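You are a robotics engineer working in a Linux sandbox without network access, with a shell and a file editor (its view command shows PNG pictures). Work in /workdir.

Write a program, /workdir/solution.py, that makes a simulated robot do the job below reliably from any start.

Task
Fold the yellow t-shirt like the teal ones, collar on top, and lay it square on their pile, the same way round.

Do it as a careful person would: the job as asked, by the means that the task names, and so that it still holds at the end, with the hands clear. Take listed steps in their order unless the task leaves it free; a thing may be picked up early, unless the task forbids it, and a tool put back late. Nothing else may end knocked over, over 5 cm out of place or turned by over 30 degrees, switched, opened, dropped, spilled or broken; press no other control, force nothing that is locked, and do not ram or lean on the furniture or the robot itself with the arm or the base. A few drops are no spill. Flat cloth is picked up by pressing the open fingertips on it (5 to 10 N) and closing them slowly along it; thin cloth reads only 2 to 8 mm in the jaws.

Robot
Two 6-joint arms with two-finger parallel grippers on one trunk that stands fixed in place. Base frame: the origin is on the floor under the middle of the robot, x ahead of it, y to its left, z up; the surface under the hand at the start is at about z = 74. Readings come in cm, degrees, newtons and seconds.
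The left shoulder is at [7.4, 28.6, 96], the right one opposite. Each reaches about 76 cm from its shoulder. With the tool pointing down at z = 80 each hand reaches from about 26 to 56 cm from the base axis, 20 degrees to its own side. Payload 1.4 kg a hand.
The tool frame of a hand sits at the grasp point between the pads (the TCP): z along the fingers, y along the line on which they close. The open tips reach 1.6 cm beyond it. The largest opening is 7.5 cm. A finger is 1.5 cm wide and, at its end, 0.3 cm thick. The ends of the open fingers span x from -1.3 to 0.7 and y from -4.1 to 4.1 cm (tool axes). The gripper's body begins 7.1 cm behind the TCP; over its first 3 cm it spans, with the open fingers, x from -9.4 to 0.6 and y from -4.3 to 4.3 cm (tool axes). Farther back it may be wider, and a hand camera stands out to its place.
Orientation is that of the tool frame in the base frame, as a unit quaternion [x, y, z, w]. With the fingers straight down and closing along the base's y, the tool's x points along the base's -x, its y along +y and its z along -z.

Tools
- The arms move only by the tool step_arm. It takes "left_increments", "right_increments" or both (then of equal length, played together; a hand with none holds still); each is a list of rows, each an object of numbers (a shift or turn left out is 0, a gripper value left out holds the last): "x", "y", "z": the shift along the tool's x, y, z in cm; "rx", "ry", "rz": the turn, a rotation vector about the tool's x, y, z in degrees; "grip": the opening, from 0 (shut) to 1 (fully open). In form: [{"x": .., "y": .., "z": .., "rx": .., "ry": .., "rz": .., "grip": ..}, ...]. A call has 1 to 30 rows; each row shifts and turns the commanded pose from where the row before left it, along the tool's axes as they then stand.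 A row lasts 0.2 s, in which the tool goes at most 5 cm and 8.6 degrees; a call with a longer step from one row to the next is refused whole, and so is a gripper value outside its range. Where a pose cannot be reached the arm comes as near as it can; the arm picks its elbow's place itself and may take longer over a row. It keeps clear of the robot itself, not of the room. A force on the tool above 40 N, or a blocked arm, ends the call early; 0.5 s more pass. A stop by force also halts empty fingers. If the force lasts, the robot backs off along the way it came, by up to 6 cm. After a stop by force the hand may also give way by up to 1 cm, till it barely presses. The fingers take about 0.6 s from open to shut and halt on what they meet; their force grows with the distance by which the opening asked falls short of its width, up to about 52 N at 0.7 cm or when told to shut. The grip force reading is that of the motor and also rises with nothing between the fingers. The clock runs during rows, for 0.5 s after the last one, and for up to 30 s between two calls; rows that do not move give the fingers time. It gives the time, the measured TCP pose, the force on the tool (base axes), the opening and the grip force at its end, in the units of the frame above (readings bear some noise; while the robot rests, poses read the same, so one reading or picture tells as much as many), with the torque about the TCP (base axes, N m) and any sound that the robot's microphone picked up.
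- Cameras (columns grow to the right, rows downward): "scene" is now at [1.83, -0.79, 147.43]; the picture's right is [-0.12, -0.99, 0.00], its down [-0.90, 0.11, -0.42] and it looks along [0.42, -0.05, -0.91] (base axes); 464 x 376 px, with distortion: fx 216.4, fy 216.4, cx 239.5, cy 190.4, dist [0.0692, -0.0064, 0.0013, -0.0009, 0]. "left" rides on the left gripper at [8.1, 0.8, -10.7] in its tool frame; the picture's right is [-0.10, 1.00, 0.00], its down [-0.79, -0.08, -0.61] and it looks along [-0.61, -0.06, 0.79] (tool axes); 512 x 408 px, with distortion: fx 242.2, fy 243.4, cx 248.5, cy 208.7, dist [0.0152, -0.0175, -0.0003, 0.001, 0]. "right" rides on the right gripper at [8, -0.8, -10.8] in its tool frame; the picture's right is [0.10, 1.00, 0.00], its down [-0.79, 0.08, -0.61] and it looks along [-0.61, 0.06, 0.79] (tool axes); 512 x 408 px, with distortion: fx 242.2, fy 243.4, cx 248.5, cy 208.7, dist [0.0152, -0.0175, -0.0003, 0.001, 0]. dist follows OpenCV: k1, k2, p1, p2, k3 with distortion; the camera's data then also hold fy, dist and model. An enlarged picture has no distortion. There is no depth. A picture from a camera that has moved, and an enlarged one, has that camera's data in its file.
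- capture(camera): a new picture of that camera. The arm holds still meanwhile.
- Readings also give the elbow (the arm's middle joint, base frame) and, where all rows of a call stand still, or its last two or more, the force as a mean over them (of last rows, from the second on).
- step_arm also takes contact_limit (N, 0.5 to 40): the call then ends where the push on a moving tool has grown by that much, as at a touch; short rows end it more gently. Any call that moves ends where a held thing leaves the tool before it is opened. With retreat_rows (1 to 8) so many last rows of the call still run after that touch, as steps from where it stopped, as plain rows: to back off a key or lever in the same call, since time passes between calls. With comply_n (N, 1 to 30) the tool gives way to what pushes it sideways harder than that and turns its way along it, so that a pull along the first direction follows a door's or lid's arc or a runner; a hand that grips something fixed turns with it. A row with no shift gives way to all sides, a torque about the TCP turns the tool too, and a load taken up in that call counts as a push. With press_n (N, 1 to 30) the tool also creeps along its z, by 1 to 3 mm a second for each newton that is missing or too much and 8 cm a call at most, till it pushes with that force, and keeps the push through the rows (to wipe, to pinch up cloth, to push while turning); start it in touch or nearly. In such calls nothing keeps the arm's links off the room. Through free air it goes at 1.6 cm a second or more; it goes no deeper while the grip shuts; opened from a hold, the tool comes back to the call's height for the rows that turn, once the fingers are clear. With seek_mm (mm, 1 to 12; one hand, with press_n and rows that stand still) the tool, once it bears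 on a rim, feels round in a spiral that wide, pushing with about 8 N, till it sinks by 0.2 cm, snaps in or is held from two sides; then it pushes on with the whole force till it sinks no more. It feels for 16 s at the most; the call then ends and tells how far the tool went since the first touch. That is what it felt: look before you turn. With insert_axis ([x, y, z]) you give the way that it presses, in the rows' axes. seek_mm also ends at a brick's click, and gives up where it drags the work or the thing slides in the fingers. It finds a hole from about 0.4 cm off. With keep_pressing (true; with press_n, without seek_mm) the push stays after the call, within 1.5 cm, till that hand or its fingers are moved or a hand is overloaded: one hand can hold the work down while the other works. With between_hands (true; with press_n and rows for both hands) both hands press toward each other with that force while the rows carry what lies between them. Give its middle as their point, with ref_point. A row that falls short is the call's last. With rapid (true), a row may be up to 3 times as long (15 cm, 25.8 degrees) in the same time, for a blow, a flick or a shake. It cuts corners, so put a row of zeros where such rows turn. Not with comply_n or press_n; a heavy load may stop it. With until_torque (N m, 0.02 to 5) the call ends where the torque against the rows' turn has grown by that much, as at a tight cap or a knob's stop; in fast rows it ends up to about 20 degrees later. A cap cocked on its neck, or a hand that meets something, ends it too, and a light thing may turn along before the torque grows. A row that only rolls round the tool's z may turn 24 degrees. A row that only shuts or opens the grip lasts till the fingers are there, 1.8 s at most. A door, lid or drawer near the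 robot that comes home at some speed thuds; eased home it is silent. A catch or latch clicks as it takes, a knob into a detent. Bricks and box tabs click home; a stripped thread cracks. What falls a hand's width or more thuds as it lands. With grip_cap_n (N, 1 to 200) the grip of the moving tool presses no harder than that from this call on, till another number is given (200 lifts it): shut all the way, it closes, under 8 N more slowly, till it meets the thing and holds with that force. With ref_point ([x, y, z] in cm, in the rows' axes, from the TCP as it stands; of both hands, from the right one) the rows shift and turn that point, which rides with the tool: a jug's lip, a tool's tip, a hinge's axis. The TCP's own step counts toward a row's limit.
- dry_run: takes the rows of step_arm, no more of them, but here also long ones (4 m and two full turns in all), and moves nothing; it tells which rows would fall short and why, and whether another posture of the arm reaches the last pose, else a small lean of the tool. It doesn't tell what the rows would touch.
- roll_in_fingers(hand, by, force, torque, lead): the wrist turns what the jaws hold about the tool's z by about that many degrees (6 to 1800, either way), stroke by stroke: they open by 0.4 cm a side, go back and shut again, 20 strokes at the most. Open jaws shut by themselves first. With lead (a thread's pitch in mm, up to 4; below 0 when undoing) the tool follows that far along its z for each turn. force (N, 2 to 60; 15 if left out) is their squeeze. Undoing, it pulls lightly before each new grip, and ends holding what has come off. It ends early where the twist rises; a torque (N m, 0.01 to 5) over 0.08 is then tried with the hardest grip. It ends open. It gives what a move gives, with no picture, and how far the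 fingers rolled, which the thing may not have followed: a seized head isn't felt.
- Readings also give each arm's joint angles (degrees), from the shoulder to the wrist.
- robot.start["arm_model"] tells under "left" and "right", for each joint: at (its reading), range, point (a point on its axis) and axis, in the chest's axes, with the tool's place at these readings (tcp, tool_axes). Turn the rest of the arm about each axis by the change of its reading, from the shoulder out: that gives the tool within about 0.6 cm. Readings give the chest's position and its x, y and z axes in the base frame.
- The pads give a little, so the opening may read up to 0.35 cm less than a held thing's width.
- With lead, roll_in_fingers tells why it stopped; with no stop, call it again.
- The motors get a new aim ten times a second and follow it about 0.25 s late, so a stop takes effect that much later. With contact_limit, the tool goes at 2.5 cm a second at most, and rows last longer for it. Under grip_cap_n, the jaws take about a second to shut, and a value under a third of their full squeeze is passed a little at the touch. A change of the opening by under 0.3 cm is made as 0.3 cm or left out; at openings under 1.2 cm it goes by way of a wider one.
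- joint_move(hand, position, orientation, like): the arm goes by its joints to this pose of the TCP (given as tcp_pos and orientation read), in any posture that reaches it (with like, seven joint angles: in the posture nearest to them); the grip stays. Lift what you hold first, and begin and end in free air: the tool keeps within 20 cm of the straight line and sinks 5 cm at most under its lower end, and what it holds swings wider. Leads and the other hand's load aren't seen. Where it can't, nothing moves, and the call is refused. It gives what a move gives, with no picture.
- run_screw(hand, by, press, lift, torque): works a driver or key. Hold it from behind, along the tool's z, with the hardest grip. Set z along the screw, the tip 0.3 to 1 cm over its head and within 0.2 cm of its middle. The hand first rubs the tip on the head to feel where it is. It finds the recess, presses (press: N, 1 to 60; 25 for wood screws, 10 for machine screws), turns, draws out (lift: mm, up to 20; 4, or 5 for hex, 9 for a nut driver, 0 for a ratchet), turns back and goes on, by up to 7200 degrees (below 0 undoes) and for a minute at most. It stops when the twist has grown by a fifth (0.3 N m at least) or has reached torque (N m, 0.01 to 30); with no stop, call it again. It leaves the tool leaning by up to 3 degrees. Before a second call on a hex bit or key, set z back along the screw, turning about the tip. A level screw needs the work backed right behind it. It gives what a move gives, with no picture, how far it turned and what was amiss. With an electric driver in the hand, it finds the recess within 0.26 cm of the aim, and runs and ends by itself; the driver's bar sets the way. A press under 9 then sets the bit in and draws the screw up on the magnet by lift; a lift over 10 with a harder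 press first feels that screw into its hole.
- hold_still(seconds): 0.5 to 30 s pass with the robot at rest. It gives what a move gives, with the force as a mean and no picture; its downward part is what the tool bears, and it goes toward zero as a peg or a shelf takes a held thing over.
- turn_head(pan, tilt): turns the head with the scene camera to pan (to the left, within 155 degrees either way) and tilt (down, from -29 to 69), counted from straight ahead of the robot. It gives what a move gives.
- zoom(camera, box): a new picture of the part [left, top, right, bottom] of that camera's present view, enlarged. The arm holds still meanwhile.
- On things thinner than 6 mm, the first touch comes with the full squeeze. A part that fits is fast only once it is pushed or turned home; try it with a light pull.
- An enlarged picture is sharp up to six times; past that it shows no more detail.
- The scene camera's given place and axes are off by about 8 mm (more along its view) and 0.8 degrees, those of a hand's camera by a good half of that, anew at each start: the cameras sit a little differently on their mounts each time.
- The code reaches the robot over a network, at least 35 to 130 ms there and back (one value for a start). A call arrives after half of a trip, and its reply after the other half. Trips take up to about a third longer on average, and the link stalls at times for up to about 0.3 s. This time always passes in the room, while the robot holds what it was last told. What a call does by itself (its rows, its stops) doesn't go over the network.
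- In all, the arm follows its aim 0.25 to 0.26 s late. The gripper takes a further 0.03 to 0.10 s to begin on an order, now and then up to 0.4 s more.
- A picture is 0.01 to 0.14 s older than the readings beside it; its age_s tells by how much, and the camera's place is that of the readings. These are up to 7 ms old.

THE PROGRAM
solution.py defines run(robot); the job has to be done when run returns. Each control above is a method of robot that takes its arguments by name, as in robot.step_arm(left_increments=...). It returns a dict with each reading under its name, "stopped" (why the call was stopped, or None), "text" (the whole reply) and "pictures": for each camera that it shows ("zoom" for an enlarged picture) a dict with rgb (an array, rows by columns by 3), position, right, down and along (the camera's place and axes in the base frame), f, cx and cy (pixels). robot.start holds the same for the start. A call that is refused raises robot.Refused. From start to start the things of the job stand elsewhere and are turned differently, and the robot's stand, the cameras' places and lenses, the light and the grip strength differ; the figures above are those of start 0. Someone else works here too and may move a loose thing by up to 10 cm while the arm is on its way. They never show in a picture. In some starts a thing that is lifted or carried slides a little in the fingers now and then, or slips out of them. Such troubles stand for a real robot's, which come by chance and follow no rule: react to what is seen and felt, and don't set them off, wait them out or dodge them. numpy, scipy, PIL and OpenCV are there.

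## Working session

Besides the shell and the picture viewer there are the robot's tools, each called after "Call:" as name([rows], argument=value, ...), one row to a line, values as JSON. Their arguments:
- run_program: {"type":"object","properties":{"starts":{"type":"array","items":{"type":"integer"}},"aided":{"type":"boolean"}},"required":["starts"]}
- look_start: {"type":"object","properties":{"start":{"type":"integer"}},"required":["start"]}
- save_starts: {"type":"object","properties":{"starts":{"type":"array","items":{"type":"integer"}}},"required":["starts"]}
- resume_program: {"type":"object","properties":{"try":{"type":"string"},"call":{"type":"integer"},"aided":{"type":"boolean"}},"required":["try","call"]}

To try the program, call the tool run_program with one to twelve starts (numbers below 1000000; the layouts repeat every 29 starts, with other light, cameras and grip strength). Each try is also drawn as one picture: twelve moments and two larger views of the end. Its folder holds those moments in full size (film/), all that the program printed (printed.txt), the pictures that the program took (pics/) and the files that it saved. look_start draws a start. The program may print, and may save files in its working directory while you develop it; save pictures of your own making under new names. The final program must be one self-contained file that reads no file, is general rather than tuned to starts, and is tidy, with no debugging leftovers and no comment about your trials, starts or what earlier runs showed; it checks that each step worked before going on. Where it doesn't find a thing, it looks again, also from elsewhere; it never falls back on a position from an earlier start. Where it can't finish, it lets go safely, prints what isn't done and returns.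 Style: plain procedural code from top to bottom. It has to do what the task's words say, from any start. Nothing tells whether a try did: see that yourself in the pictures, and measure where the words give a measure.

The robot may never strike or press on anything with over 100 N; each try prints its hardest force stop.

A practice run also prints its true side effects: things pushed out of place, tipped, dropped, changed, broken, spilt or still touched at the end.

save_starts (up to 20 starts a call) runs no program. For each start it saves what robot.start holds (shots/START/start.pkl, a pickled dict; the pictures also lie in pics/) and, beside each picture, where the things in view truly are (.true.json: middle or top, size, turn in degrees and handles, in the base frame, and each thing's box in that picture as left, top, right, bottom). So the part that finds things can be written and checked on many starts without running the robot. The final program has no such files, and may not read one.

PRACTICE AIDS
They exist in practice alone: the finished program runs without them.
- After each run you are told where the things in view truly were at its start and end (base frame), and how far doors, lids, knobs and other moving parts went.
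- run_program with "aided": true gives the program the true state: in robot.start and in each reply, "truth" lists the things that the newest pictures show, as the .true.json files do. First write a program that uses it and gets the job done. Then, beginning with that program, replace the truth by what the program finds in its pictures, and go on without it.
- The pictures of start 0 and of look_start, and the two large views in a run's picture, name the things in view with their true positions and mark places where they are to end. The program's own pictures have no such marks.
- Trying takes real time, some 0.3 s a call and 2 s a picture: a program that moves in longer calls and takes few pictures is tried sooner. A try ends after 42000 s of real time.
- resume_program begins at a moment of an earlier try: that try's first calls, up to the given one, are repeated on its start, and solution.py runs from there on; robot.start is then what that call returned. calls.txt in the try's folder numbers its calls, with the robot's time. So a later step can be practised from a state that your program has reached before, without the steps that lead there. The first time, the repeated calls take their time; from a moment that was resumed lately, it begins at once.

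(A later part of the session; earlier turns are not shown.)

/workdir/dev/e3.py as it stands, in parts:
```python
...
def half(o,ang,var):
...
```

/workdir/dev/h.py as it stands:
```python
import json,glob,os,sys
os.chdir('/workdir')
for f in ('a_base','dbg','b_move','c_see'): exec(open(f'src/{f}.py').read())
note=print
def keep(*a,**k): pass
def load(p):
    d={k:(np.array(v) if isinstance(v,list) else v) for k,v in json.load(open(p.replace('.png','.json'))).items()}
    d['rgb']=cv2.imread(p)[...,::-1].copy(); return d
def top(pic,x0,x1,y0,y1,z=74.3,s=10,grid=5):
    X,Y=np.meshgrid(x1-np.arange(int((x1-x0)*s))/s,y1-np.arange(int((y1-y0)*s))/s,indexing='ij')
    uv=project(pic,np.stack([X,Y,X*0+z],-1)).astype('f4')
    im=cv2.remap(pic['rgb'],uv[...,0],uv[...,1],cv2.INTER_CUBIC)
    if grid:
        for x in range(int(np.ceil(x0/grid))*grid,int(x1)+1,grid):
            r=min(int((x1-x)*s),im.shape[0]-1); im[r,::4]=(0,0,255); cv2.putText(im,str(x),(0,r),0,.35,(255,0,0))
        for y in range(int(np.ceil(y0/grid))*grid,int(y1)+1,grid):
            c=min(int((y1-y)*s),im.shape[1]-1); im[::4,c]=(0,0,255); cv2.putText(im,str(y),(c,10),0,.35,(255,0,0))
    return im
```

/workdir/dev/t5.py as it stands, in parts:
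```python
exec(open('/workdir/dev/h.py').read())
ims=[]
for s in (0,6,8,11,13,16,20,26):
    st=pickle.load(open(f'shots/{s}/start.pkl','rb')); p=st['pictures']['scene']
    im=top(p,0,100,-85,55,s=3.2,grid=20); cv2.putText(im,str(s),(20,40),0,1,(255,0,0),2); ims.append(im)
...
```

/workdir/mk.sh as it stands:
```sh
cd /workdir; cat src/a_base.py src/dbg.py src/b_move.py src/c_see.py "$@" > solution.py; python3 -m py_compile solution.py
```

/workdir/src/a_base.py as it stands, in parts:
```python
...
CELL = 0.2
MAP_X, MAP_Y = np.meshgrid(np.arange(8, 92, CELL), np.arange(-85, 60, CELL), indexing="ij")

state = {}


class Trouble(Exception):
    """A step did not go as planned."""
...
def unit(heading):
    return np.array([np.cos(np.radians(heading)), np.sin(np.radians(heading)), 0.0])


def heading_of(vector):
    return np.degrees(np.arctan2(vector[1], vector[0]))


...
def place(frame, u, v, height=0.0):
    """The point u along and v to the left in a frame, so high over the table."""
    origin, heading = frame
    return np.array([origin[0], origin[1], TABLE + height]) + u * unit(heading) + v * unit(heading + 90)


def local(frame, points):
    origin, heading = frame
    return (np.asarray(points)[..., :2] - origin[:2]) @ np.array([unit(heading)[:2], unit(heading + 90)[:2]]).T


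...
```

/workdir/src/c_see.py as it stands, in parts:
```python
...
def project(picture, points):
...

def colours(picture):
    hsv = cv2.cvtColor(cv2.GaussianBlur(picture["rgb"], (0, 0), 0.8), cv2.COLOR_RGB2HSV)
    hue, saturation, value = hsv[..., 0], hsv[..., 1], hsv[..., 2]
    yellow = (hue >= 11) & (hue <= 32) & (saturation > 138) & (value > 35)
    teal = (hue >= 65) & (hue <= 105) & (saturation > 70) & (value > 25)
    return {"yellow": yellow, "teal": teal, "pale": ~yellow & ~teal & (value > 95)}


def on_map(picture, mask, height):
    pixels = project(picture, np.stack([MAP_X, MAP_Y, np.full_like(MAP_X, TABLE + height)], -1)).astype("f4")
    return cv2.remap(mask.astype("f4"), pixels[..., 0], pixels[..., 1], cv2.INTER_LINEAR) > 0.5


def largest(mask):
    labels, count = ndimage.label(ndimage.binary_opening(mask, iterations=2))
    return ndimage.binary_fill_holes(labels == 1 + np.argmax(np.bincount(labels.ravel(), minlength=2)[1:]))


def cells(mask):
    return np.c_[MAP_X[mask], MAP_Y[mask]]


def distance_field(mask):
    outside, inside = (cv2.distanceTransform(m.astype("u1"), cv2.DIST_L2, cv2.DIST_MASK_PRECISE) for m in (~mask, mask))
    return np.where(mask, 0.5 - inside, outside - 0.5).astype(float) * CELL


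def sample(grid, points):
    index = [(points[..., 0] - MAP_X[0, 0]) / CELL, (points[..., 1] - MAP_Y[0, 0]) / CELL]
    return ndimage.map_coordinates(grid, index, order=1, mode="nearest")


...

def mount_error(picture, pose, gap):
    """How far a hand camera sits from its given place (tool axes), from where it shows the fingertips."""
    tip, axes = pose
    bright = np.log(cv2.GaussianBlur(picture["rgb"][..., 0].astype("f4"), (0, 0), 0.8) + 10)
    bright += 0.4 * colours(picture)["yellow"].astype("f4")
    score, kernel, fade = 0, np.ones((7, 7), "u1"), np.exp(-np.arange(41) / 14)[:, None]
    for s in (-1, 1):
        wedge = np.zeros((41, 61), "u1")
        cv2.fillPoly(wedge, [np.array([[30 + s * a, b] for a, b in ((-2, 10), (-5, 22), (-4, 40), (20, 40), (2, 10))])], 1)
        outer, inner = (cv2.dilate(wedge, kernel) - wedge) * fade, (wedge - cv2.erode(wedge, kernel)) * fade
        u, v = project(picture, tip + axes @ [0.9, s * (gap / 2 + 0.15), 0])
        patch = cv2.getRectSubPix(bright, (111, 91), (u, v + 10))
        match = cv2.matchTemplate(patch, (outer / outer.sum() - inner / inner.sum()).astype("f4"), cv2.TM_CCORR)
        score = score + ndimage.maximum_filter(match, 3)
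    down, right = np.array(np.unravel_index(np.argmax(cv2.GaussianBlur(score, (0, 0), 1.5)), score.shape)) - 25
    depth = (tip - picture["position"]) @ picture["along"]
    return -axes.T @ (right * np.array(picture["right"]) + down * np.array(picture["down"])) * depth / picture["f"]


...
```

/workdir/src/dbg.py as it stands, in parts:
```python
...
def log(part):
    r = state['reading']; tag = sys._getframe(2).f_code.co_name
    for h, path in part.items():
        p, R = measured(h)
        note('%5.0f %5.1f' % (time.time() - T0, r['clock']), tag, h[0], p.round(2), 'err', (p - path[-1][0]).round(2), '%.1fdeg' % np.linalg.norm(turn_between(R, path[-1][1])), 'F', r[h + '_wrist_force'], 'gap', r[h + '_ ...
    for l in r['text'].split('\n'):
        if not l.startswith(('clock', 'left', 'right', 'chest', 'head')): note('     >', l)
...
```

View /workdir/pics/a.png

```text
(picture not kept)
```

```bash
cd /workdir; grep -v "'size'" runs/020_start12/log.txt | cut -c1-220 | tail -32; cat > dev/t6.py <<'E'
exec(open('/workdir/dev/h.py').read())
acc=[];ims=[]
U,V=np.meshgrid(np.arange(14,-14,-.1),np.arange(14,-14,-.1),indexing='ij')
for s in range(29):
    st=pickle.load(open(f'shots/{s}/start.pkl','rb')); p=st['pictures']['scene']
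    tj=json.load(open(glob.glob(f'shots/{s}/pics/*scene.true.json')[0]))
    tj=tj if isinstance(tj,list) else tj.get('things',tj)
    t=[t for t in tj if 'size' in t and t['centre'][2]>76]
    if not t: continue
    t=t[0]; fr=(np.array(t['centre']),t['yaw']+90)
    m=colours(p)['teal']; hull=largest(on_map(p,m,1.0)&on_map(p,m,3.0))
    P=fr[0][:2]+U[...,None]*unit(fr[1])[:2]+V[...,None]*unit(fr[1]+90)[:2]
    a=sample(hull.astype('f4'),P); acc.append(a)
    uv=project(p,np.dstack([P,U*0+77])).astype('f4'); im=cv2.remap(p['rgb'],uv[...,0],uv[...,1],cv2.INTER_CUBIC)
    b=a>.5; im[b&~ndimage.binary_erosion(b)]=(255,0,0); cv2.rectangle(im,(50,40),(230,240),(255,255,0)); cv2.putText(im,str(s),(3,15),0,.5,(0,0,255)); ims.append(im)
print(t)
while len(ims)%7: ims.append(ims[0]*0)
W=np.vstack([np.hstack(ims[i:i+7]) for i in range(0,len(ims),7)])
cv2.imwrite('pics/a.png',W[...,::-1])
E
python3 dev/t6.py
```

```text
strip (array([28.38699547, -2.46221464, 74.        ]), np.float64(8.333648468173358)) 38.17166511523221 17.29136414736681
   truth {'centre': [45.7, 0.2, 74.6], 'top_z': 76.4, 'own_corners': [[64.0, 7.2, 75.0], [64.9, 0.4, 75.8], [35.1, 3.0, 75.4], [35.9, -3.2, 75.9]], 'neck': [28.5, -2.6, 74.2]}
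left 1.674036158011483 7.136620088247965
right 0.5363794771238495 -6.6715337957403955
   24  77.0 pinch l [29.68  5.83 78.68] err [ 0.19  0.33 -0.02] 0.7deg F [0.3, 0.0, -0.3] gap 4.4 0.1 
   24  77.0 pinch r [30.32 -7.87 78.81] err [ 0.05 -0.05  0.11] 0.3deg F [-0.1, -0.6, 0.4] gap 4.4 0.0 
   locate left [ 0.8  -0.59 -0.06  1.41 -0.88 -1.76] share 0.89 196 [0.05 0.5  0.07]
   locate right [ 0.36 -1.12 -0.   -2.51  4.88 -3.36] share 0.98 82 [-0.11 -0.17 -0.08]
   44  78.6 pinch l [29.45  5.54 74.81] err [ 0.15 -0.05 -0.04] 0.2deg F [-0.6, 0.3, 0.6] gap 4.4 0.1 
   44  78.6 pinch r [30.85 -7.56 74.96] err [0.23 0.14 0.11] 0.5deg F [-1.5, -0.3, 2.5] gap 4.38 0.2 
   71  79.8 pinch l [29.43  5.57 74.57] err [ 0.13 -0.02 -0.29] 0.3deg F [-2.5, 3.0, 8.2] gap 4.4 0.1 
   71  79.8 pinch r [30.9  -7.42 74.85] err [ 0.28  0.29 -0.  ] 0.6deg F [-3.0, -1.6, 7.0] gap 4.38 0.1 
  134  82.0 pinch l [31.85  5.35 74.59] err [ 0.23 -0.26  0.55] 1.1deg F [-2.3, 0.2, 3.3] gap 0.26 46.6 
  134  82.0 pinch r [32.87 -6.82 74.93] err [0.04 0.33 0.66] 1.2deg F [-1.1, -0.7, 6.6] gap 0.36 52.1 
   dry: every row is in reach
  233  84.4 fold_in_half l [19.38  4.03 89.42] err [ 0.15 -0.12 -0.08] 0.7deg F [0.7, -0.2, -0.8] gap 0.24 46.3 
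  233  84.4 fold_in_half r [21.81 -9.06 89.81] err [0.11 0.03 0.31] 0.9deg F [0.7, 0.6, 0.4] gap 0.36 51.6 
   truth {'centre': [29.1, -1.7, 79.7], 'top_z': 90.4, 'own_corners': [[45.0, 5.3, 75.0], [45.9, -1.6, 75.8], [21.3, 1.3, 85.7], [24.1, -4.4, 86.0]], 'neck': [19.3, -4.3, 89.0]}
hem 19.27557784903528 [-7.61543081  9.56911752]
   dry: every row is in reach
  327  87.3 fold_in_half l [43.72  8.05 76.96] err [0.08 0.33 0.66] 0.5deg F [-2.6, 0.5, 0.8] gap 0.24 45.6 
  327  87.3 fold_in_half r [46.43 -5.25 76.55] err [0.33 0.27 0.25] 0.8deg F [-2.9, -0.2, 0.7] gap 0.34 51.0 
   truth {'centre': [38.6, 0.1, 75.3], 'top_z': 77.6, 'own_corners': [[45.9, 5.1, 75.1], [46.4, -2.0, 75.2], [41.8, 4.6, 75.6], [41.4, -1.2, 74.8]], 'neck': [43.7, -0.5, 77.0]}
   dry: every row is in reach
  384  89.7 fold_in_half l [46.03  8.47 83.36] err [-0.08  0.38  0.06] 0.7deg F [-0.9, -0.4, -1.0] gap 2.44 0.0 
  384  89.7 fold_in_half r [48.66 -5.45 83.3 ] err [ 0.09 -0.29 -0.  ] 0.4deg F [4.3, 1.4, -0.5] gap 2.56 0.1 
  393  93.2 park l [33.11 29.09 90.13] err [0.11 0.09 0.13] 0.5deg F [2.1, 0.6, -0.3] gap 2.44 0.1 
  393  93.2 park r [ 33.11 -28.83  90.05] err [0.11 0.17 0.05] 0.3deg F [-1.4, -0.3, -0.3] gap 2.56 0.0 
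packet ((array([30.64399848, -1.01028696, 74.        ]), np.float64(6.553413157464132)), np.float64(19.414176444155366), np.float64(17.60755389084071))
   truth {'centre': [38.9, 0.2, 75.2], 'top_z': 77.5, 'own_corners': [[46.1, 5.3, 75.0], [46.8, -1.8, 74.9], [41.8, 4.7, 75.8], [41.7, -1.0, 74.8]], 'neck': [48.3, 0.3, 74.7]}
{'name': 'folded teal t-shirt', 'centre': [30.4, -46.1, 77.0], 'size': [18.0, 19.9, 2.0], 'yaw': -116.0, 'tilt': 0, 'foot_top_z': [76.0, 78.1], 'box': [359, 182, 424, 244]}
```

View /workdir/pics/a.png

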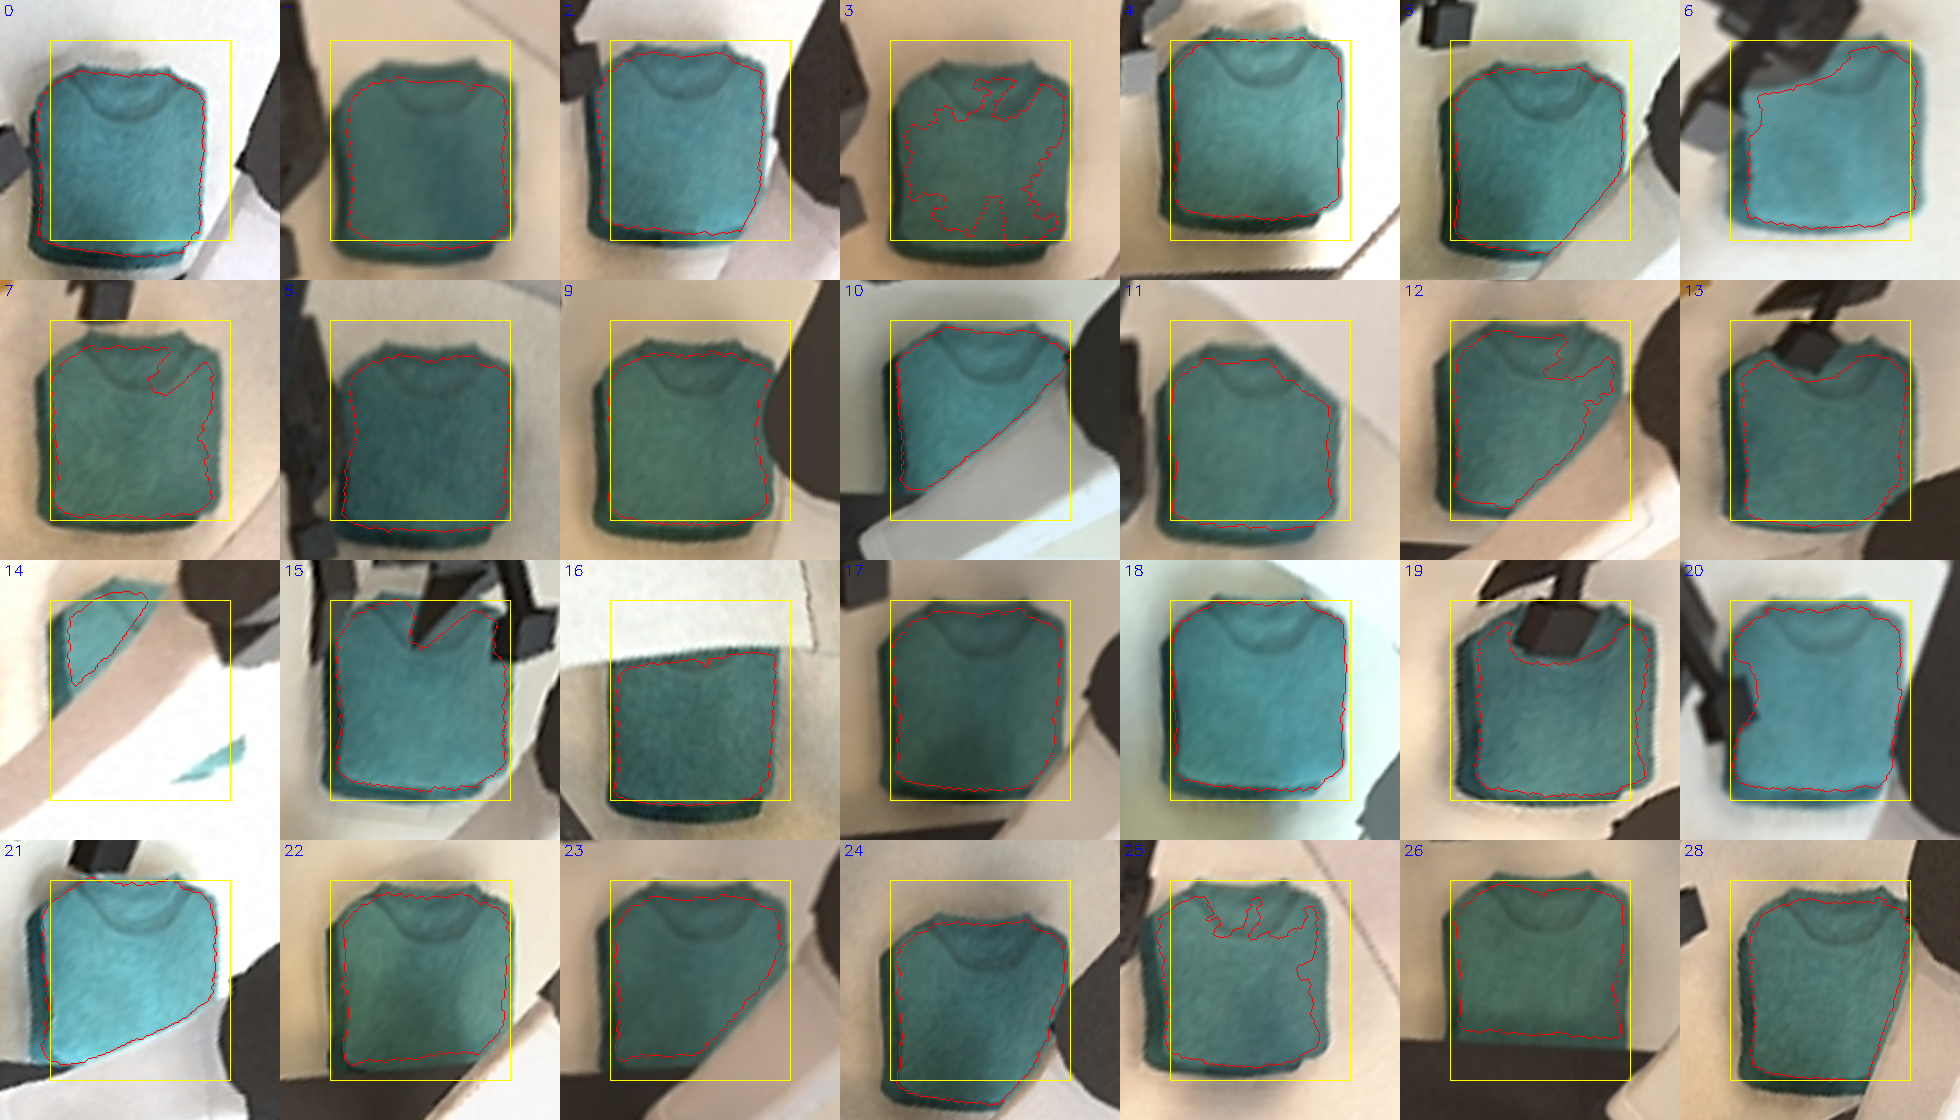

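Call:
save_starts(starts=[29,30,31,32,33,34,35,36,37,38,39,40,41,42,43,44,45,46,47,48])

```text
shots/29: start.pkl, pics/000_scene.true.json, pics/000_right.true.json, pics/000_left.true.json
shots/30: start.pkl, pics/000_scene.true.json, pics/000_right.true.json, pics/000_left.true.json
shots/31: start.pkl, pics/000_scene.true.json, pics/000_right.true.json, pics/000_left.true.json
shots/32: start.pkl, pics/000_scene.true.json, pics/000_right.true.json, pics/000_left.true.json
shots/33: start.pkl, pics/000_scene.true.json, pics/000_right.true.json, pics/000_left.true.json
shots/34: start.pkl, pics/000_scene.true.json, pics/000_right.true.json, pics/000_left.true.json
shots/35: start.pkl, pics/000_scene.true.json, pics/000_right.true.json, pics/000_left.true.json
shots/36: start.pkl, pics/000_scene.true.json, pics/000_right.true.json, pics/000_left.true.json
shots/37: start.pkl, pics/000_scene.true.json, pics/000_right.true.json, pics/000_left.true.json
shots/38: start.pkl, pics/000_scene.true.json, pics/000_right.true.json, pics/000_left.true.json
shots/39: start.pkl, pics/000_scene.true.json, pics/000_right.true.json, pics/000_left.true.json
shots/40: start.pkl, pics/000_scene.true.json, pics/000_right.true.json, pics/000_left.true.json
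shots/41: start.pkl, pics/000_scene.true.json, pics/000_right.true.json, pics/000_left.true.json
shots/42: start.pkl, pics/000_scene.true.json, pics/000_right.true.json, pics/000_left.true.json
shots/43: start.pkl, pics/000_scene.true.json, pics/000_right.true.json, pics/000_left.true.json
shots/44: start.pkl, pics/000_scene.true.json, pics/000_right.true.json, pics/000_left.true.json
shots/45: start.pkl, pics/000_scene.true.json, pics/000_right.true.json, pics/000_left.true.json
shots/46: start.pkl, pics/000_scene.true.json, pics/000_right.true.json, pics/000_left.true.json
shots/47: start.pkl, pics/000_scene.true.json, pics/000_right.true.json, pics/000_left.true.json
shots/48: start.pkl, pics/000_scene.true.json, pics/000_right.true.json, pics/000_left.true.json
```

Call:
save_starts(starts=[49,50,51,52,53,54,55,56,57,58,59,60,61,62,63,64,65,66,67,68])

```text
shots/49: start.pkl, pics/000_scene.true.json, pics/000_right.true.json, pics/000_left.true.json
shots/50: start.pkl, pics/000_scene.true.json, pics/000_right.true.json, pics/000_left.true.json
shots/51: start.pkl, pics/000_scene.true.json, pics/000_right.true.json, pics/000_left.true.json
shots/52: start.pkl, pics/000_scene.true.json, pics/000_right.true.json, pics/000_left.true.json
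shots/53: start.pkl, pics/000_scene.true.json, pics/000_right.true.json, pics/000_left.true.json
shots/54: start.pkl, pics/000_scene.true.json, pics/000_right.true.json, pics/000_left.true.json
shots/55: start.pkl, pics/000_scene.true.json, pics/000_right.true.json, pics/000_left.true.json
shots/56: start.pkl, pics/000_scene.true.json, pics/000_right.true.json, pics/000_left.true.json
shots/57: start.pkl, pics/000_scene.true.json, pics/000_right.true.json, pics/000_left.true.json
shots/58: start.pkl, pics/000_scene.true.json, pics/000_right.true.json, pics/000_left.true.json
shots/59: start.pkl, pics/000_scene.true.json, pics/000_right.true.json, pics/000_left.true.json
shots/60: start.pkl, pics/000_scene.true.json, pics/000_right.true.json, pics/000_left.true.json
shots/61: start.pkl, pics/000_scene.true.json, pics/000_right.true.json, pics/000_left.true.json
shots/62: start.pkl, pics/000_scene.true.json, pics/000_right.true.json, pics/000_left.true.json
shots/63: start.pkl, pics/000_scene.true.json, pics/000_right.true.json, pics/000_left.true.json
shots/64: start.pkl, pics/000_scene.true.json, pics/000_right.true.json, pics/000_left.true.json
shots/65: start.pkl, pics/000_scene.true.json, pics/000_right.true.json, pics/000_left.true.json
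shots/66: start.pkl, pics/000_scene.true.json, pics/000_right.true.json, pics/000_left.true.json
shots/67: start.pkl, pics/000_scene.true.json, pics/000_right.true.json, pics/000_left.true.json
shots/68: start.pkl, pics/000_scene.true.json, pics/000_right.true.json, pics/000_left.true.json
```

```bash
cd /workdir; cat >> dev/h.py <<'E'
def shot(s):
    st=pickle.load(open(f'shots/{s}/start.pkl','rb'))
    tj=json.load(open(f'shots/{s}/pics/000_scene.true.json')); tj=tj if isinstance(tj,list) else tj.get('things',tj)
    pile=[(np.array(t['centre']),t['yaw']+90) for t in tj if 'size' in t and t['centre'][2]>76]
    y=[t for t in tj if 'neck' in t][0]; o=np.mean(y['own_corners'][:2],0)
    return st,(o,heading_of(np.array(y['neck'])-o)),pile[0] if pile else None
E
cat > dev/t7.py <<'E'
exec(open('/workdir/dev/h.py').read())
rows=[]
for s in range(69):
    st,sh,pile=shot(s)
    for cam in ('scene','left','right'):
        p=st['pictures'][cam]; m=colours(p); L=np.log(cv2.GaussianBlur(p['rgb'],(0,0),.8).astype('f4')+8)
        gr=L[...,1]-L[...,0]; gb=L[...,1]-L[...,2]
        ye=ndimage.binary_erosion(m['yellow'],iterations=3); te=ndimage.binary_erosion(m['teal'],iterations=3)
        if ye.sum()<500: continue
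        ye=largest(ye)&ye
        tb=ndimage.binary_erosion(m['pale'],iterations=4)&ndimage.binary_dilation(ye|te,iterations=30)
        if tb.sum()<100: continue
        w=ndimage.binary_erosion(m['pale'],iterations=2); w0=np.median(gr[w]); w1=np.median(gb[w])
        q=lambda a,k,x: np.percentile(a[k],x) if k.sum()>100 else np.nan
        rows.append([s,cam=='scene',w0,w1,q(gr,tb,99),q(gr,te,2),q(gr,te,50),q(gb,tb,99),q(gb,ye,2),q(gb,ye,50),q(gr,ye,2),q(gr,ye,98)])
R=np.array(rows,float)
np.set_printoptions(precision=2,linewidth=200)
print('cols: w_gr w_gb | table gr99, teal gr2, gr50 | table gb99, yellow gb2, gb50 | yellow gr2 gr98')
for sc in (1,0):
    r=R[R[:,1]==sc]; print(np.nanpercentile(r[:,2:],[0,5,50,95,100],axis=0))
    r=r.copy(); r[:,[4,5,6,10,11]]-=r[:,2:3]; r[:,7:10]-=r[:,3:4]; print(np.nanpercentile(r[:,2:],[0,5,50,95,100],axis=0))
for s in (0,29,58,8,37,66): print(s,shot(s)[1:])
E
python3 dev/t7.py
```

```text
cols: w_gr w_gb | table gr99, teal gr2, gr50 | table gb99, yellow gb2, gb50 | yellow gr2 gr98
[[-0.2   0.07 -0.08  0.22  0.32  0.15  0.37  0.44 -0.48 -0.38]
 [-0.19  0.11 -0.07  0.3   0.34  0.18  0.39  0.44 -0.43 -0.34]
 [-0.14  0.17 -0.02  0.33  0.39  0.32  0.43  0.49 -0.37 -0.29]
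 [-0.08  0.21  0.06  0.41  0.48  0.41  0.88  1.01 -0.31 -0.23]
 [ 0.    0.23  0.17  0.44  0.54  0.42  0.92  1.04 -0.28 -0.22]]
[[-0.2   0.07  0.07  0.22  0.47 -0.03  0.17  0.25 -0.33 -0.23]
 [-0.19  0.11  0.07  0.44  0.49  0.03  0.2   0.27 -0.3  -0.21]
 [-0.14  0.17  0.12  0.48  0.53  0.14  0.26  0.32 -0.23 -0.16]
 [-0.08  0.21  0.17  0.53  0.6   0.24  0.72  0.86 -0.17 -0.12]
 [ 0.    0.23  0.3   0.55  0.64  0.31  0.74  0.86 -0.15 -0.1 ]]
[[-0.2   0.08 -0.13  0.28  0.33  0.17  0.71  0.85 -0.46 -0.37]
 [-0.17  0.12 -0.11  0.3   0.34  0.19  0.75  0.91 -0.43 -0.34]
 [-0.13  0.18 -0.04  0.32  0.38  0.25  0.83  1.02 -0.39 -0.3 ]
 [-0.05  0.22  0.26  0.38  0.48  0.32  0.89  1.08 -0.34 -0.22]
 [-0.03  0.26  0.28  0.48  0.57  0.39  0.93  1.13 -0.3  -0.17]]
[[-0.2   0.08  0.03  0.37  0.46  0.02  0.56  0.71 -0.35 -0.22]
 [-0.17  0.12  0.04  0.41  0.46  0.03  0.58  0.76 -0.3  -0.2 ]
 [-0.13  0.18  0.08  0.44  0.5   0.07  0.66  0.84 -0.26 -0.17]
 [-0.05  0.22  0.39  0.48  0.55  0.13  0.7   0.87 -0.24 -0.13]
 [-0.03  0.26  0.45  0.52  0.61  0.25  0.73  0.91 -0.23 -0.09]]
0 ((array([18.2, -3.1, 74.2]), np.float64(3.122130462115709)), (array([ 31.7, -46.2,  77. ]), -32.0))
29 ((array([18.2, -3.1, 74.2]), np.float64(3.122130462115709)), (array([ 31.7, -46.2,  77. ]), -32.0))
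58 ((array([18.2, -3.1, 74.2]), np.float64(3.122130462115709)), (array([ 31.7, -46.2,  77. ]), -32.0))
8 ((array([32.  , 15.35, 74.2 ]), np.float64(-6.774925896138031)), (array([ 46.3, -34. ,  77. ]), -15.0))
37 ((array([32.  , 15.35, 74.2 ]), np.float64(-6.774925896138031)), (array([ 46.3, -34. ,  77. ]), -15.0))
66 ((array([32.  , 15.35, 74.2 ]), np.float64(-6.774925896138031)), (array([ 46.3, -34. ,  77. ]), -15.0))
```

```bash
cd /workdir; python3 - <<'E'
import re
s=open('src/c_see.py').read()
a=s.index('def colours'); b=s.index('def on_map')
s=s[:a]+'''def colours(picture):
    """Masks of the yellow and teal cloth and of the pale table, whatever the colour of the light."""
    red, green, blue = np.log(cv2.GaussianBlur(picture["rgb"], (0, 0), 0.8) + 8.0).transpose(2, 0, 1)
    greenness, yellowness, bright = green - red, green - blue, red > np.log(100)
    plain = bright & (np.abs(greenness + 0.1) < 0.22) & (yellowness < 0.35)
    cast = (np.median(greenness[plain]), np.median(yellowness[plain])) if plain.sum() > 2000 else (-0.13, 0.17)
    teal = (greenness - cast[0] > 0.27) & (green > np.log(30))
    yellow = (yellowness - cast[1] > 0.45) & (red > np.log(45)) & ~teal
    return {"yellow": yellow, "teal": teal, "pale": bright & ~yellow & ~teal}


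'''+s[b:]
open('src/c_see.py','w').write(s)
E
cat > dev/t8.py <<'E'
exec(open('/workdir/dev/h.py').read())
ims=[]
for s in range(0,69,2):
    st,sh,pile=shot(s); p=st['pictures']['scene']; m=colours(p)
    im=p['rgb'].copy(); im[m['yellow']]=(255,0,255); im[m['teal']]=(0,0,255); im=cv2.resize(im,(260,210),interpolation=cv2.INTER_AREA); cv2.putText(im,str(s),(3,15),0,.5,(0,255,0)); ims.append(im)
W=np.vstack([np.hstack(ims[i:i+7]) for i in range(0,len(ims),7)])
cv2.imwrite('pics/a.png',W[...,::-1])
E
python3 dev/t8.py
```

```text
(no output)
```

View /workdir/pics/a.png

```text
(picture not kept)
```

```bash
cd /workdir; python3 - <<'E'
s=open('src/a_base.py').read()
s=s.replace('''
state = {}
''','''
# Left halves of two outlines as (u toward the collar, v to the left): a spread shirt from
# the middle of its hem, and a folded one from its centre.
SPREAD = np.array([(0, 15.1), (23.3, 15.1), (21.9, 18.7), (30.1, 23.8), (36.4, 12.6), (38.2, 9), (40.2, 5), (38.7, 2)])
FOLDED = np.array([(-9.7, 3), (-9.2, 7.7), (-8.0, 8.6), (6.3, 8.6), (8.2, 6.8), (9.3, 4.5), (8.8, 2)])
FOLDED_WIDTH, FOLDED_LENGTH, PILE_HEIGHT = 18.0, 19.9, 4.0

state = {}
''')
open('src/a_base.py','w').write(s)
s=open('src/c_see.py').read()
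s=s.replace('''def mount_error(''','''def outline(half, left=np.inf, right=np.inf):
    """A whole outline from its left half, cut off so far to either side."""
    return np.clip(np.vstack([half, half[::-1] * [1, -1]]), [-np.inf, -right], [np.inf, left])


def fit_outline(mask, corners, headings):
    """Lay an outline on a shape that may be partly hidden.

    Gives its frame, the share of the outline that is seen and how far the shape sticks out of it."""
    if mask.sum() < 1500:
        raise Trouble("the cloth is not in view")
    anchor = np.array([35.0, 0.0])
    drawn = np.round((corners + anchor - [MAP_X[0, 0], MAP_Y[0, 0]]) / CELL).astype("i4")
    shape = cv2.fillPoly(np.zeros(mask.shape, "u1"), [drawn[:, ::-1].copy()], 1) > 0
    field, middle = distance_field(shape), cells(shape).mean(0) - anchor
    rim = cells(mask & ~ndimage.binary_erosion(mask))[::2]

    def beyond(guess):
        return sample(field, local((guess[:2], guess[2]), rim) + anchor) + CELL / 2

    def misfit(guess, scale):
        off = beyond(guess)
        scale = np.where(off > 0, 2 * scale, scale)
        return off / np.sqrt(1 + (off / scale) ** 2)

    fits = []
    for heading in headings:
        guess = [*place((cells(mask).mean(0), heading), *-middle)[:2], heading]
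        for scale in (4, 1.5, 0.6):
            fit = optimize.least_squares(misfit, guess, args=(scale,), x_scale=[1, 1, 3], max_nfev=25)
            guess = fit.x
        fits.append(fit)
    best = min(fits, key=lambda fit: fit.cost).x
    frame = place((best, 0), 0, 0), best[2]
    edge = np.array([place(frame, u, v) for u, v in cells(shape & ~ndimage.binary_erosion(shape))[::3] - anchor])
    return frame, np.mean(np.abs(sample(distance_field(mask), edge)) < 1.2), np.percentile(beyond(best), 99)


def mount_error(''')
open('src/c_see.py','w').write(s)
E
cat > dev/t9.py <<'E'
exec(open('/workdir/dev/h.py').read())
np.set_printoptions(precision=1,linewidth=200)
for s in range(0,69):
    st,sh,pile=shot(s); p=st['pictures']['scene']; m=colours(p); t=time.process_time()
    fr,seen,out=fit_outline(largest(on_map(p,m['yellow'],.4)),outline(SPREAD),range(-180,180,60))
    txt=f"{s} f{p['f']:.0f} shirt {(place(fr,20,0)-place(sh,20,0))[:2]} {fr[1]-sh[1]:.1f} {seen:.2f} {out:.1f} t{time.process_time()-t:.2f}"
    if pile:
      try:
        fr,seen,out=fit_outline(largest(on_map(p,m['teal'],1.5)&on_map(p,m['teal'],3.0)),outline(FOLDED),range(-180,180,45))
        txt+=f"\t| pile {(fr[0]-pile[0])[:2]} {fr[1]-pile[1]:.1f} {seen:.2f} {out:.1f}"
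      except Trouble: pass
    print(txt)
E
python3 dev/t9.py
```

```text
0 f216 shirt [1.5 0.5] -3.5 0.52 0.4 t0.43	| pile [-0.7  2.8] -1.1 1.00 0.2
1 f187 shirt [-3.1 -3. ] -6.8 0.39 0.4 t0.47	| pile [-1.8 -0.2] -0.6 1.00 0.2
2 f229 shirt [1.  0.4] -0.3 0.56 0.3 t0.45	| pile [0.7 1.9] -2.1 1.00 0.3
3 f178 shirt [-0.2 -0.8] -1.2 0.54 0.2 t0.47	| pile [-1.7  0.1] -1.0 1.00 0.2
4 f178 shirt [1.6 0.8] 1.0 0.78 0.2 t0.44	| pile [1.7 0.3] -0.4 1.00 0.3
5 f179 shirt [-0.2 -0.2] -0.6 0.62 0.2 t0.42	| pile [-1.6  0.2] -2.0 0.84 0.4
6 f175 shirt [2.  0.5] 0.3 0.55 0.2 t0.38	| pile [ 1.2 -0.6] -2.2 0.85 0.7
7 f195 shirt [-0.3  0.2] 0.6 0.78 0.2 t0.22	| pile [-0.8  0.6] 0.9 1.00 0.3
8 f177 shirt [-0.7 -1.7] -0.9 0.52 0.2 t0.22	| pile [-2. -0.] -2.7 1.00 0.3
9 f182 shirt [1.  0.4] 0.2 0.57 1.1 t0.21	| pile [-2.1  1.9] -179.9 0.96 0.4
10 f204 shirt [ 0.7 -0.1] 0.2 0.60 0.2 t0.21	| pile [ 0.  -0.3] 1.0 0.54 0.3
11 f168 shirt [-4.1 -4.1] -30.9 0.37 2.9 t0.22	| pile [-1.7  1. ] -1.3 0.91 0.3
12 f194 shirt [1.  0.6] 0.1 0.68 0.2 t0.22	| pile [0.3 0.7] 0.2 0.72 0.2
13 f192 shirt [-0.4 -1.3] 1.4 0.57 0.4 t0.24	| pile [-0.9 -0.9] -0.1 0.87 0.4
14 f184 shirt [2.8 0. ] 0.6 0.80 0.4 t0.21	| pile [ 8.  11.2] -223.7 0.28 0.5
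15 f182 shirt [1.7 0.1] -0.5 0.73 0.2 t0.20	| pile [ 0.6 -0.3] -0.6 0.99 1.0
16 f202 shirt [-0.  -0.4] 0.4 0.61 0.3 t0.19	| pile [-0.6  1.1] 3.1 0.70 0.2
17 f194 shirt [ 1.  -0.3] 0.1 0.81 0.2 t0.20	| pile [0.5 0.4] -1.9 0.97 0.3
18 f188 shirt [1.8 0.3] -0.2 0.73 0.2 t0.27	| pile [0.8 0.3] 0.4 1.00 0.4
19 f190 shirt [ 1.3 -1.4] -0.6 0.77 0.2 t0.20	| pile [ 0.5 -2.3] -2.0 0.89 0.5
20 f187 shirt [ 1.3 -0. ] 0.2 0.46 0.3 t0.21	| pile [0.5 0.1] 0.7 0.95 0.6
21 f214 shirt [1.7 0.7] -1.3 0.66 0.3 t0.21	| pile [1.  1.7] 0.8 0.79 0.6
22 f183 shirt [ 0.3 -0.4] -0.9 0.72 0.2 t0.33	| pile [ 0.2 -1.5] -88.6 0.90 0.8
23 f168 shirt [0.  1.3] 1.1 0.80 0.2 t0.33	| pile [ 0.3 -0.7] -89.7 0.77 0.5
24 f210 shirt [-3.7 -0.7] -1.0 0.56 0.4 t0.34	| pile [-2.8  0.2] -5.2 0.87 0.4
25 f190 shirt [0.4 1.5] 0.6 0.47 0.3 t0.35	| pile [-0.  2.] 4.2 1.00 0.3
26 f227 shirt [1.2 0.2] 0.5 0.87 0.2 t0.33	| pile [2.4 1.2] 88.4 0.80 0.7
27 f199 shirt [-0.8  0.7] -0.2 0.55 0.2 t0.35
28 f233 shirt [-0.8 -1.6] 0.4 0.74 0.3 t0.33	| pile [-1. -1.] 1.0 0.80 0.4
29 f178 shirt [ 0.4 -1.1] -1.4 0.61 0.3 t0.27	| pile [-0.  -1.5] 2.1 0.87 0.3
30 f206 shirt [-2.2  1.3] 0.8 0.61 0.4 t0.40	| pile [-1.1  0.9] -0.7 0.89 0.3
31 f170 shirt [ 1.8 -0.3] -0.4 0.85 0.1 t0.41	| pile [ 1.  -0.6] -2.0 1.00 0.5
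32 f194 shirt [-0.9 -0.3] -0.4 0.84 0.2 t0.41	| pile [-1.  -0.5] 0.6 1.00 0.4
33 f203 shirt [0.6 0.3] -0.2 0.83 0.2 t0.38	| pile [ 0.1 -0. ] 0.0 1.00 0.4
34 f222 shirt [-0.6 -0. ] -1.0 0.66 0.2 t0.43	| pile [-1.8  0.6] -2.0 0.97 0.2
35 f178 shirt [1.3 2.2] 0.5 0.57 0.3 t0.42	| pile [-0.2  1.9] -0.3 0.73 0.3
36 f177 shirt [ 0.6 -0.6] 0.8 0.61 0.3 t0.40	| pile [-0.   0.2] -1.1 0.93 0.2
37 f208 shirt [-0.7  2.2] 3.8 0.46 0.4 t0.43	| pile [-1.2  1.9] -2.6 0.72 0.2
38 f188 shirt [-1. -0.] 0.2 0.70 0.5 t0.41	| pile [-0.1  0.8] -1.0 1.00 0.3
39 f219 shirt [ 0.4 -1.2] 0.3 0.33 0.2 t0.28	| pile [-0.6  0.8] 1.8 0.54 0.4
40 f201 shirt [ 0.5 -0.7] -1.0 0.56 0.3 t0.30	| pile [-0.5 -0.6] -2.5 1.00 0.5
41 f174 shirt [ 1.1 -0.7] 0.9 0.62 0.3 t0.27	| pile [ 0.1 -0.3] 0.5 1.00 0.4
42 f211 shirt [-0.4  0.9] 0.7 0.73 0.3 t0.28	| pile [-0.7  0.4] -0.3 1.00 0.7
43 f170 shirt [-0.5  0.7] 4.2 0.58 0.3 t0.30	| pile [1.  0.4] 1.3 0.60 0.5
44 f173 shirt [0.4 1. ] 1.1 0.70 0.4 t0.27	| pile [-1.8  0.2] -175.6 0.88 0.9
45 f233 shirt [-1.6 -0.4] -0.2 0.63 0.2 t0.27	| pile [-1.5 -0. ] 0.9 0.98 0.4
46 f207 shirt [-0.8 -0.7] -0.5 0.93 0.2 t0.26	| pile [-1.6 -0.9] 0.6 1.00 0.4
47 f230 shirt [-1.6  0.4] 0.5 0.67 0.2 t0.29	| pile [-1.8  0.8] 0.8 0.88 0.2
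48 f204 shirt [0.  1.2] -0.1 0.74 0.2 t0.27	| pile [-0.5  1.6] -0.9 0.92 0.3
49 f172 shirt [0.5 0.1] -0.3 0.60 0.2 t0.27	| pile [-0.6  0.1] -1.0 0.86 0.2
50 f223 shirt [-1.2  0.2] 0.7 0.54 0.5 t0.24	| pile [-1.6  0.9] 2.6 0.93 0.5
51 f198 shirt [-0.3  0.3] 0.2 0.75 0.2 t0.49	| pile [-0.4 -1.3] -87.8 0.91 0.7
52 f213 shirt [ 0.5 -1.6] 0.3 0.87 0.1 t0.51	| pile [ 0.3 -1.4] -89.2 0.93 0.4
53 f174 shirt [0.1 1.3] 0.9 0.70 0.3 t0.52	| pile [0.5 1.7] -0.8 1.00 0.4
54 f213 shirt [-1.4  1.2] 3.5 0.58 0.4 t0.49	| pile [-1.1 -0.3] -0.8 0.91 0.6
55 f226 shirt [0.6 0.3] 0.3 0.71 0.2 t0.51	| pile [1.5 0. ] -92.7 0.54 0.3
56 f185 shirt [ 0.7 -0.9] -1.4 0.63 0.2 t0.49	| pile [-0.6 -0.7] -0.3 1.00 0.5
57 f184 shirt [1.4 0.7] 0.1 0.54 0.3 t0.47	| pile [0.7 0.8] -0.2 0.85 0.3
58 f227 shirt [-0.5 -0.4] -3.1 0.59 0.3 t0.48	| pile [-2.   0.2] -0.5 0.96 0.5
59 f165 shirt [-1.1  0.9] 1.3 0.46 0.4 t0.40	| pile [ 0.2 -0.1] 1.6 0.83 0.3
60 f172 shirt [-0.6  0.5] -0.5 0.59 0.2 t0.44	| pile [-2.   0.4] -3.6 1.00 0.5
61 f197 shirt [ 0.2 -0.6] -0.6 0.87 0.3 t0.44	| pile [-0.3 -0.3] -1.4 1.00 0.4
62 f207 shirt [0.5 0.3] 0.5 0.78 0.2 t0.51	| pile [ 0.6 -0.2] 1.2 1.00 0.6
63 f230 shirt [ 1.1 -0.4] 1.0 0.72 0.2 t0.25	| pile [ 0.9 -0.1] 0.6 0.88 0.3
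64 f174 shirt [2.  0.5] 2.1 0.72 0.2 t0.20	| pile [ 2.6 -0.9] -2.1 0.75 0.5
65 f188 shirt [ 0.8 -0.1] 0.5 0.74 0.2 t0.21	| pile [ 0.7 -0.5] 1.2 0.99 0.5
66 f197 shirt [-1.4  3.6] 14.9 0.43 1.9 t0.22	| pile [-0.6 -0.6] -1.8 0.96 0.3
67 f182 shirt [-2.   1.3] 1.7 0.57 0.4 t0.26	| pile [-1.1  0.9] 1.8 1.00 0.4
68 f219 shirt [0.5 0.4] 0.6 0.53 0.3 t0.23	| pile [-0.   1.8] 2.6 0.57 0.4
```

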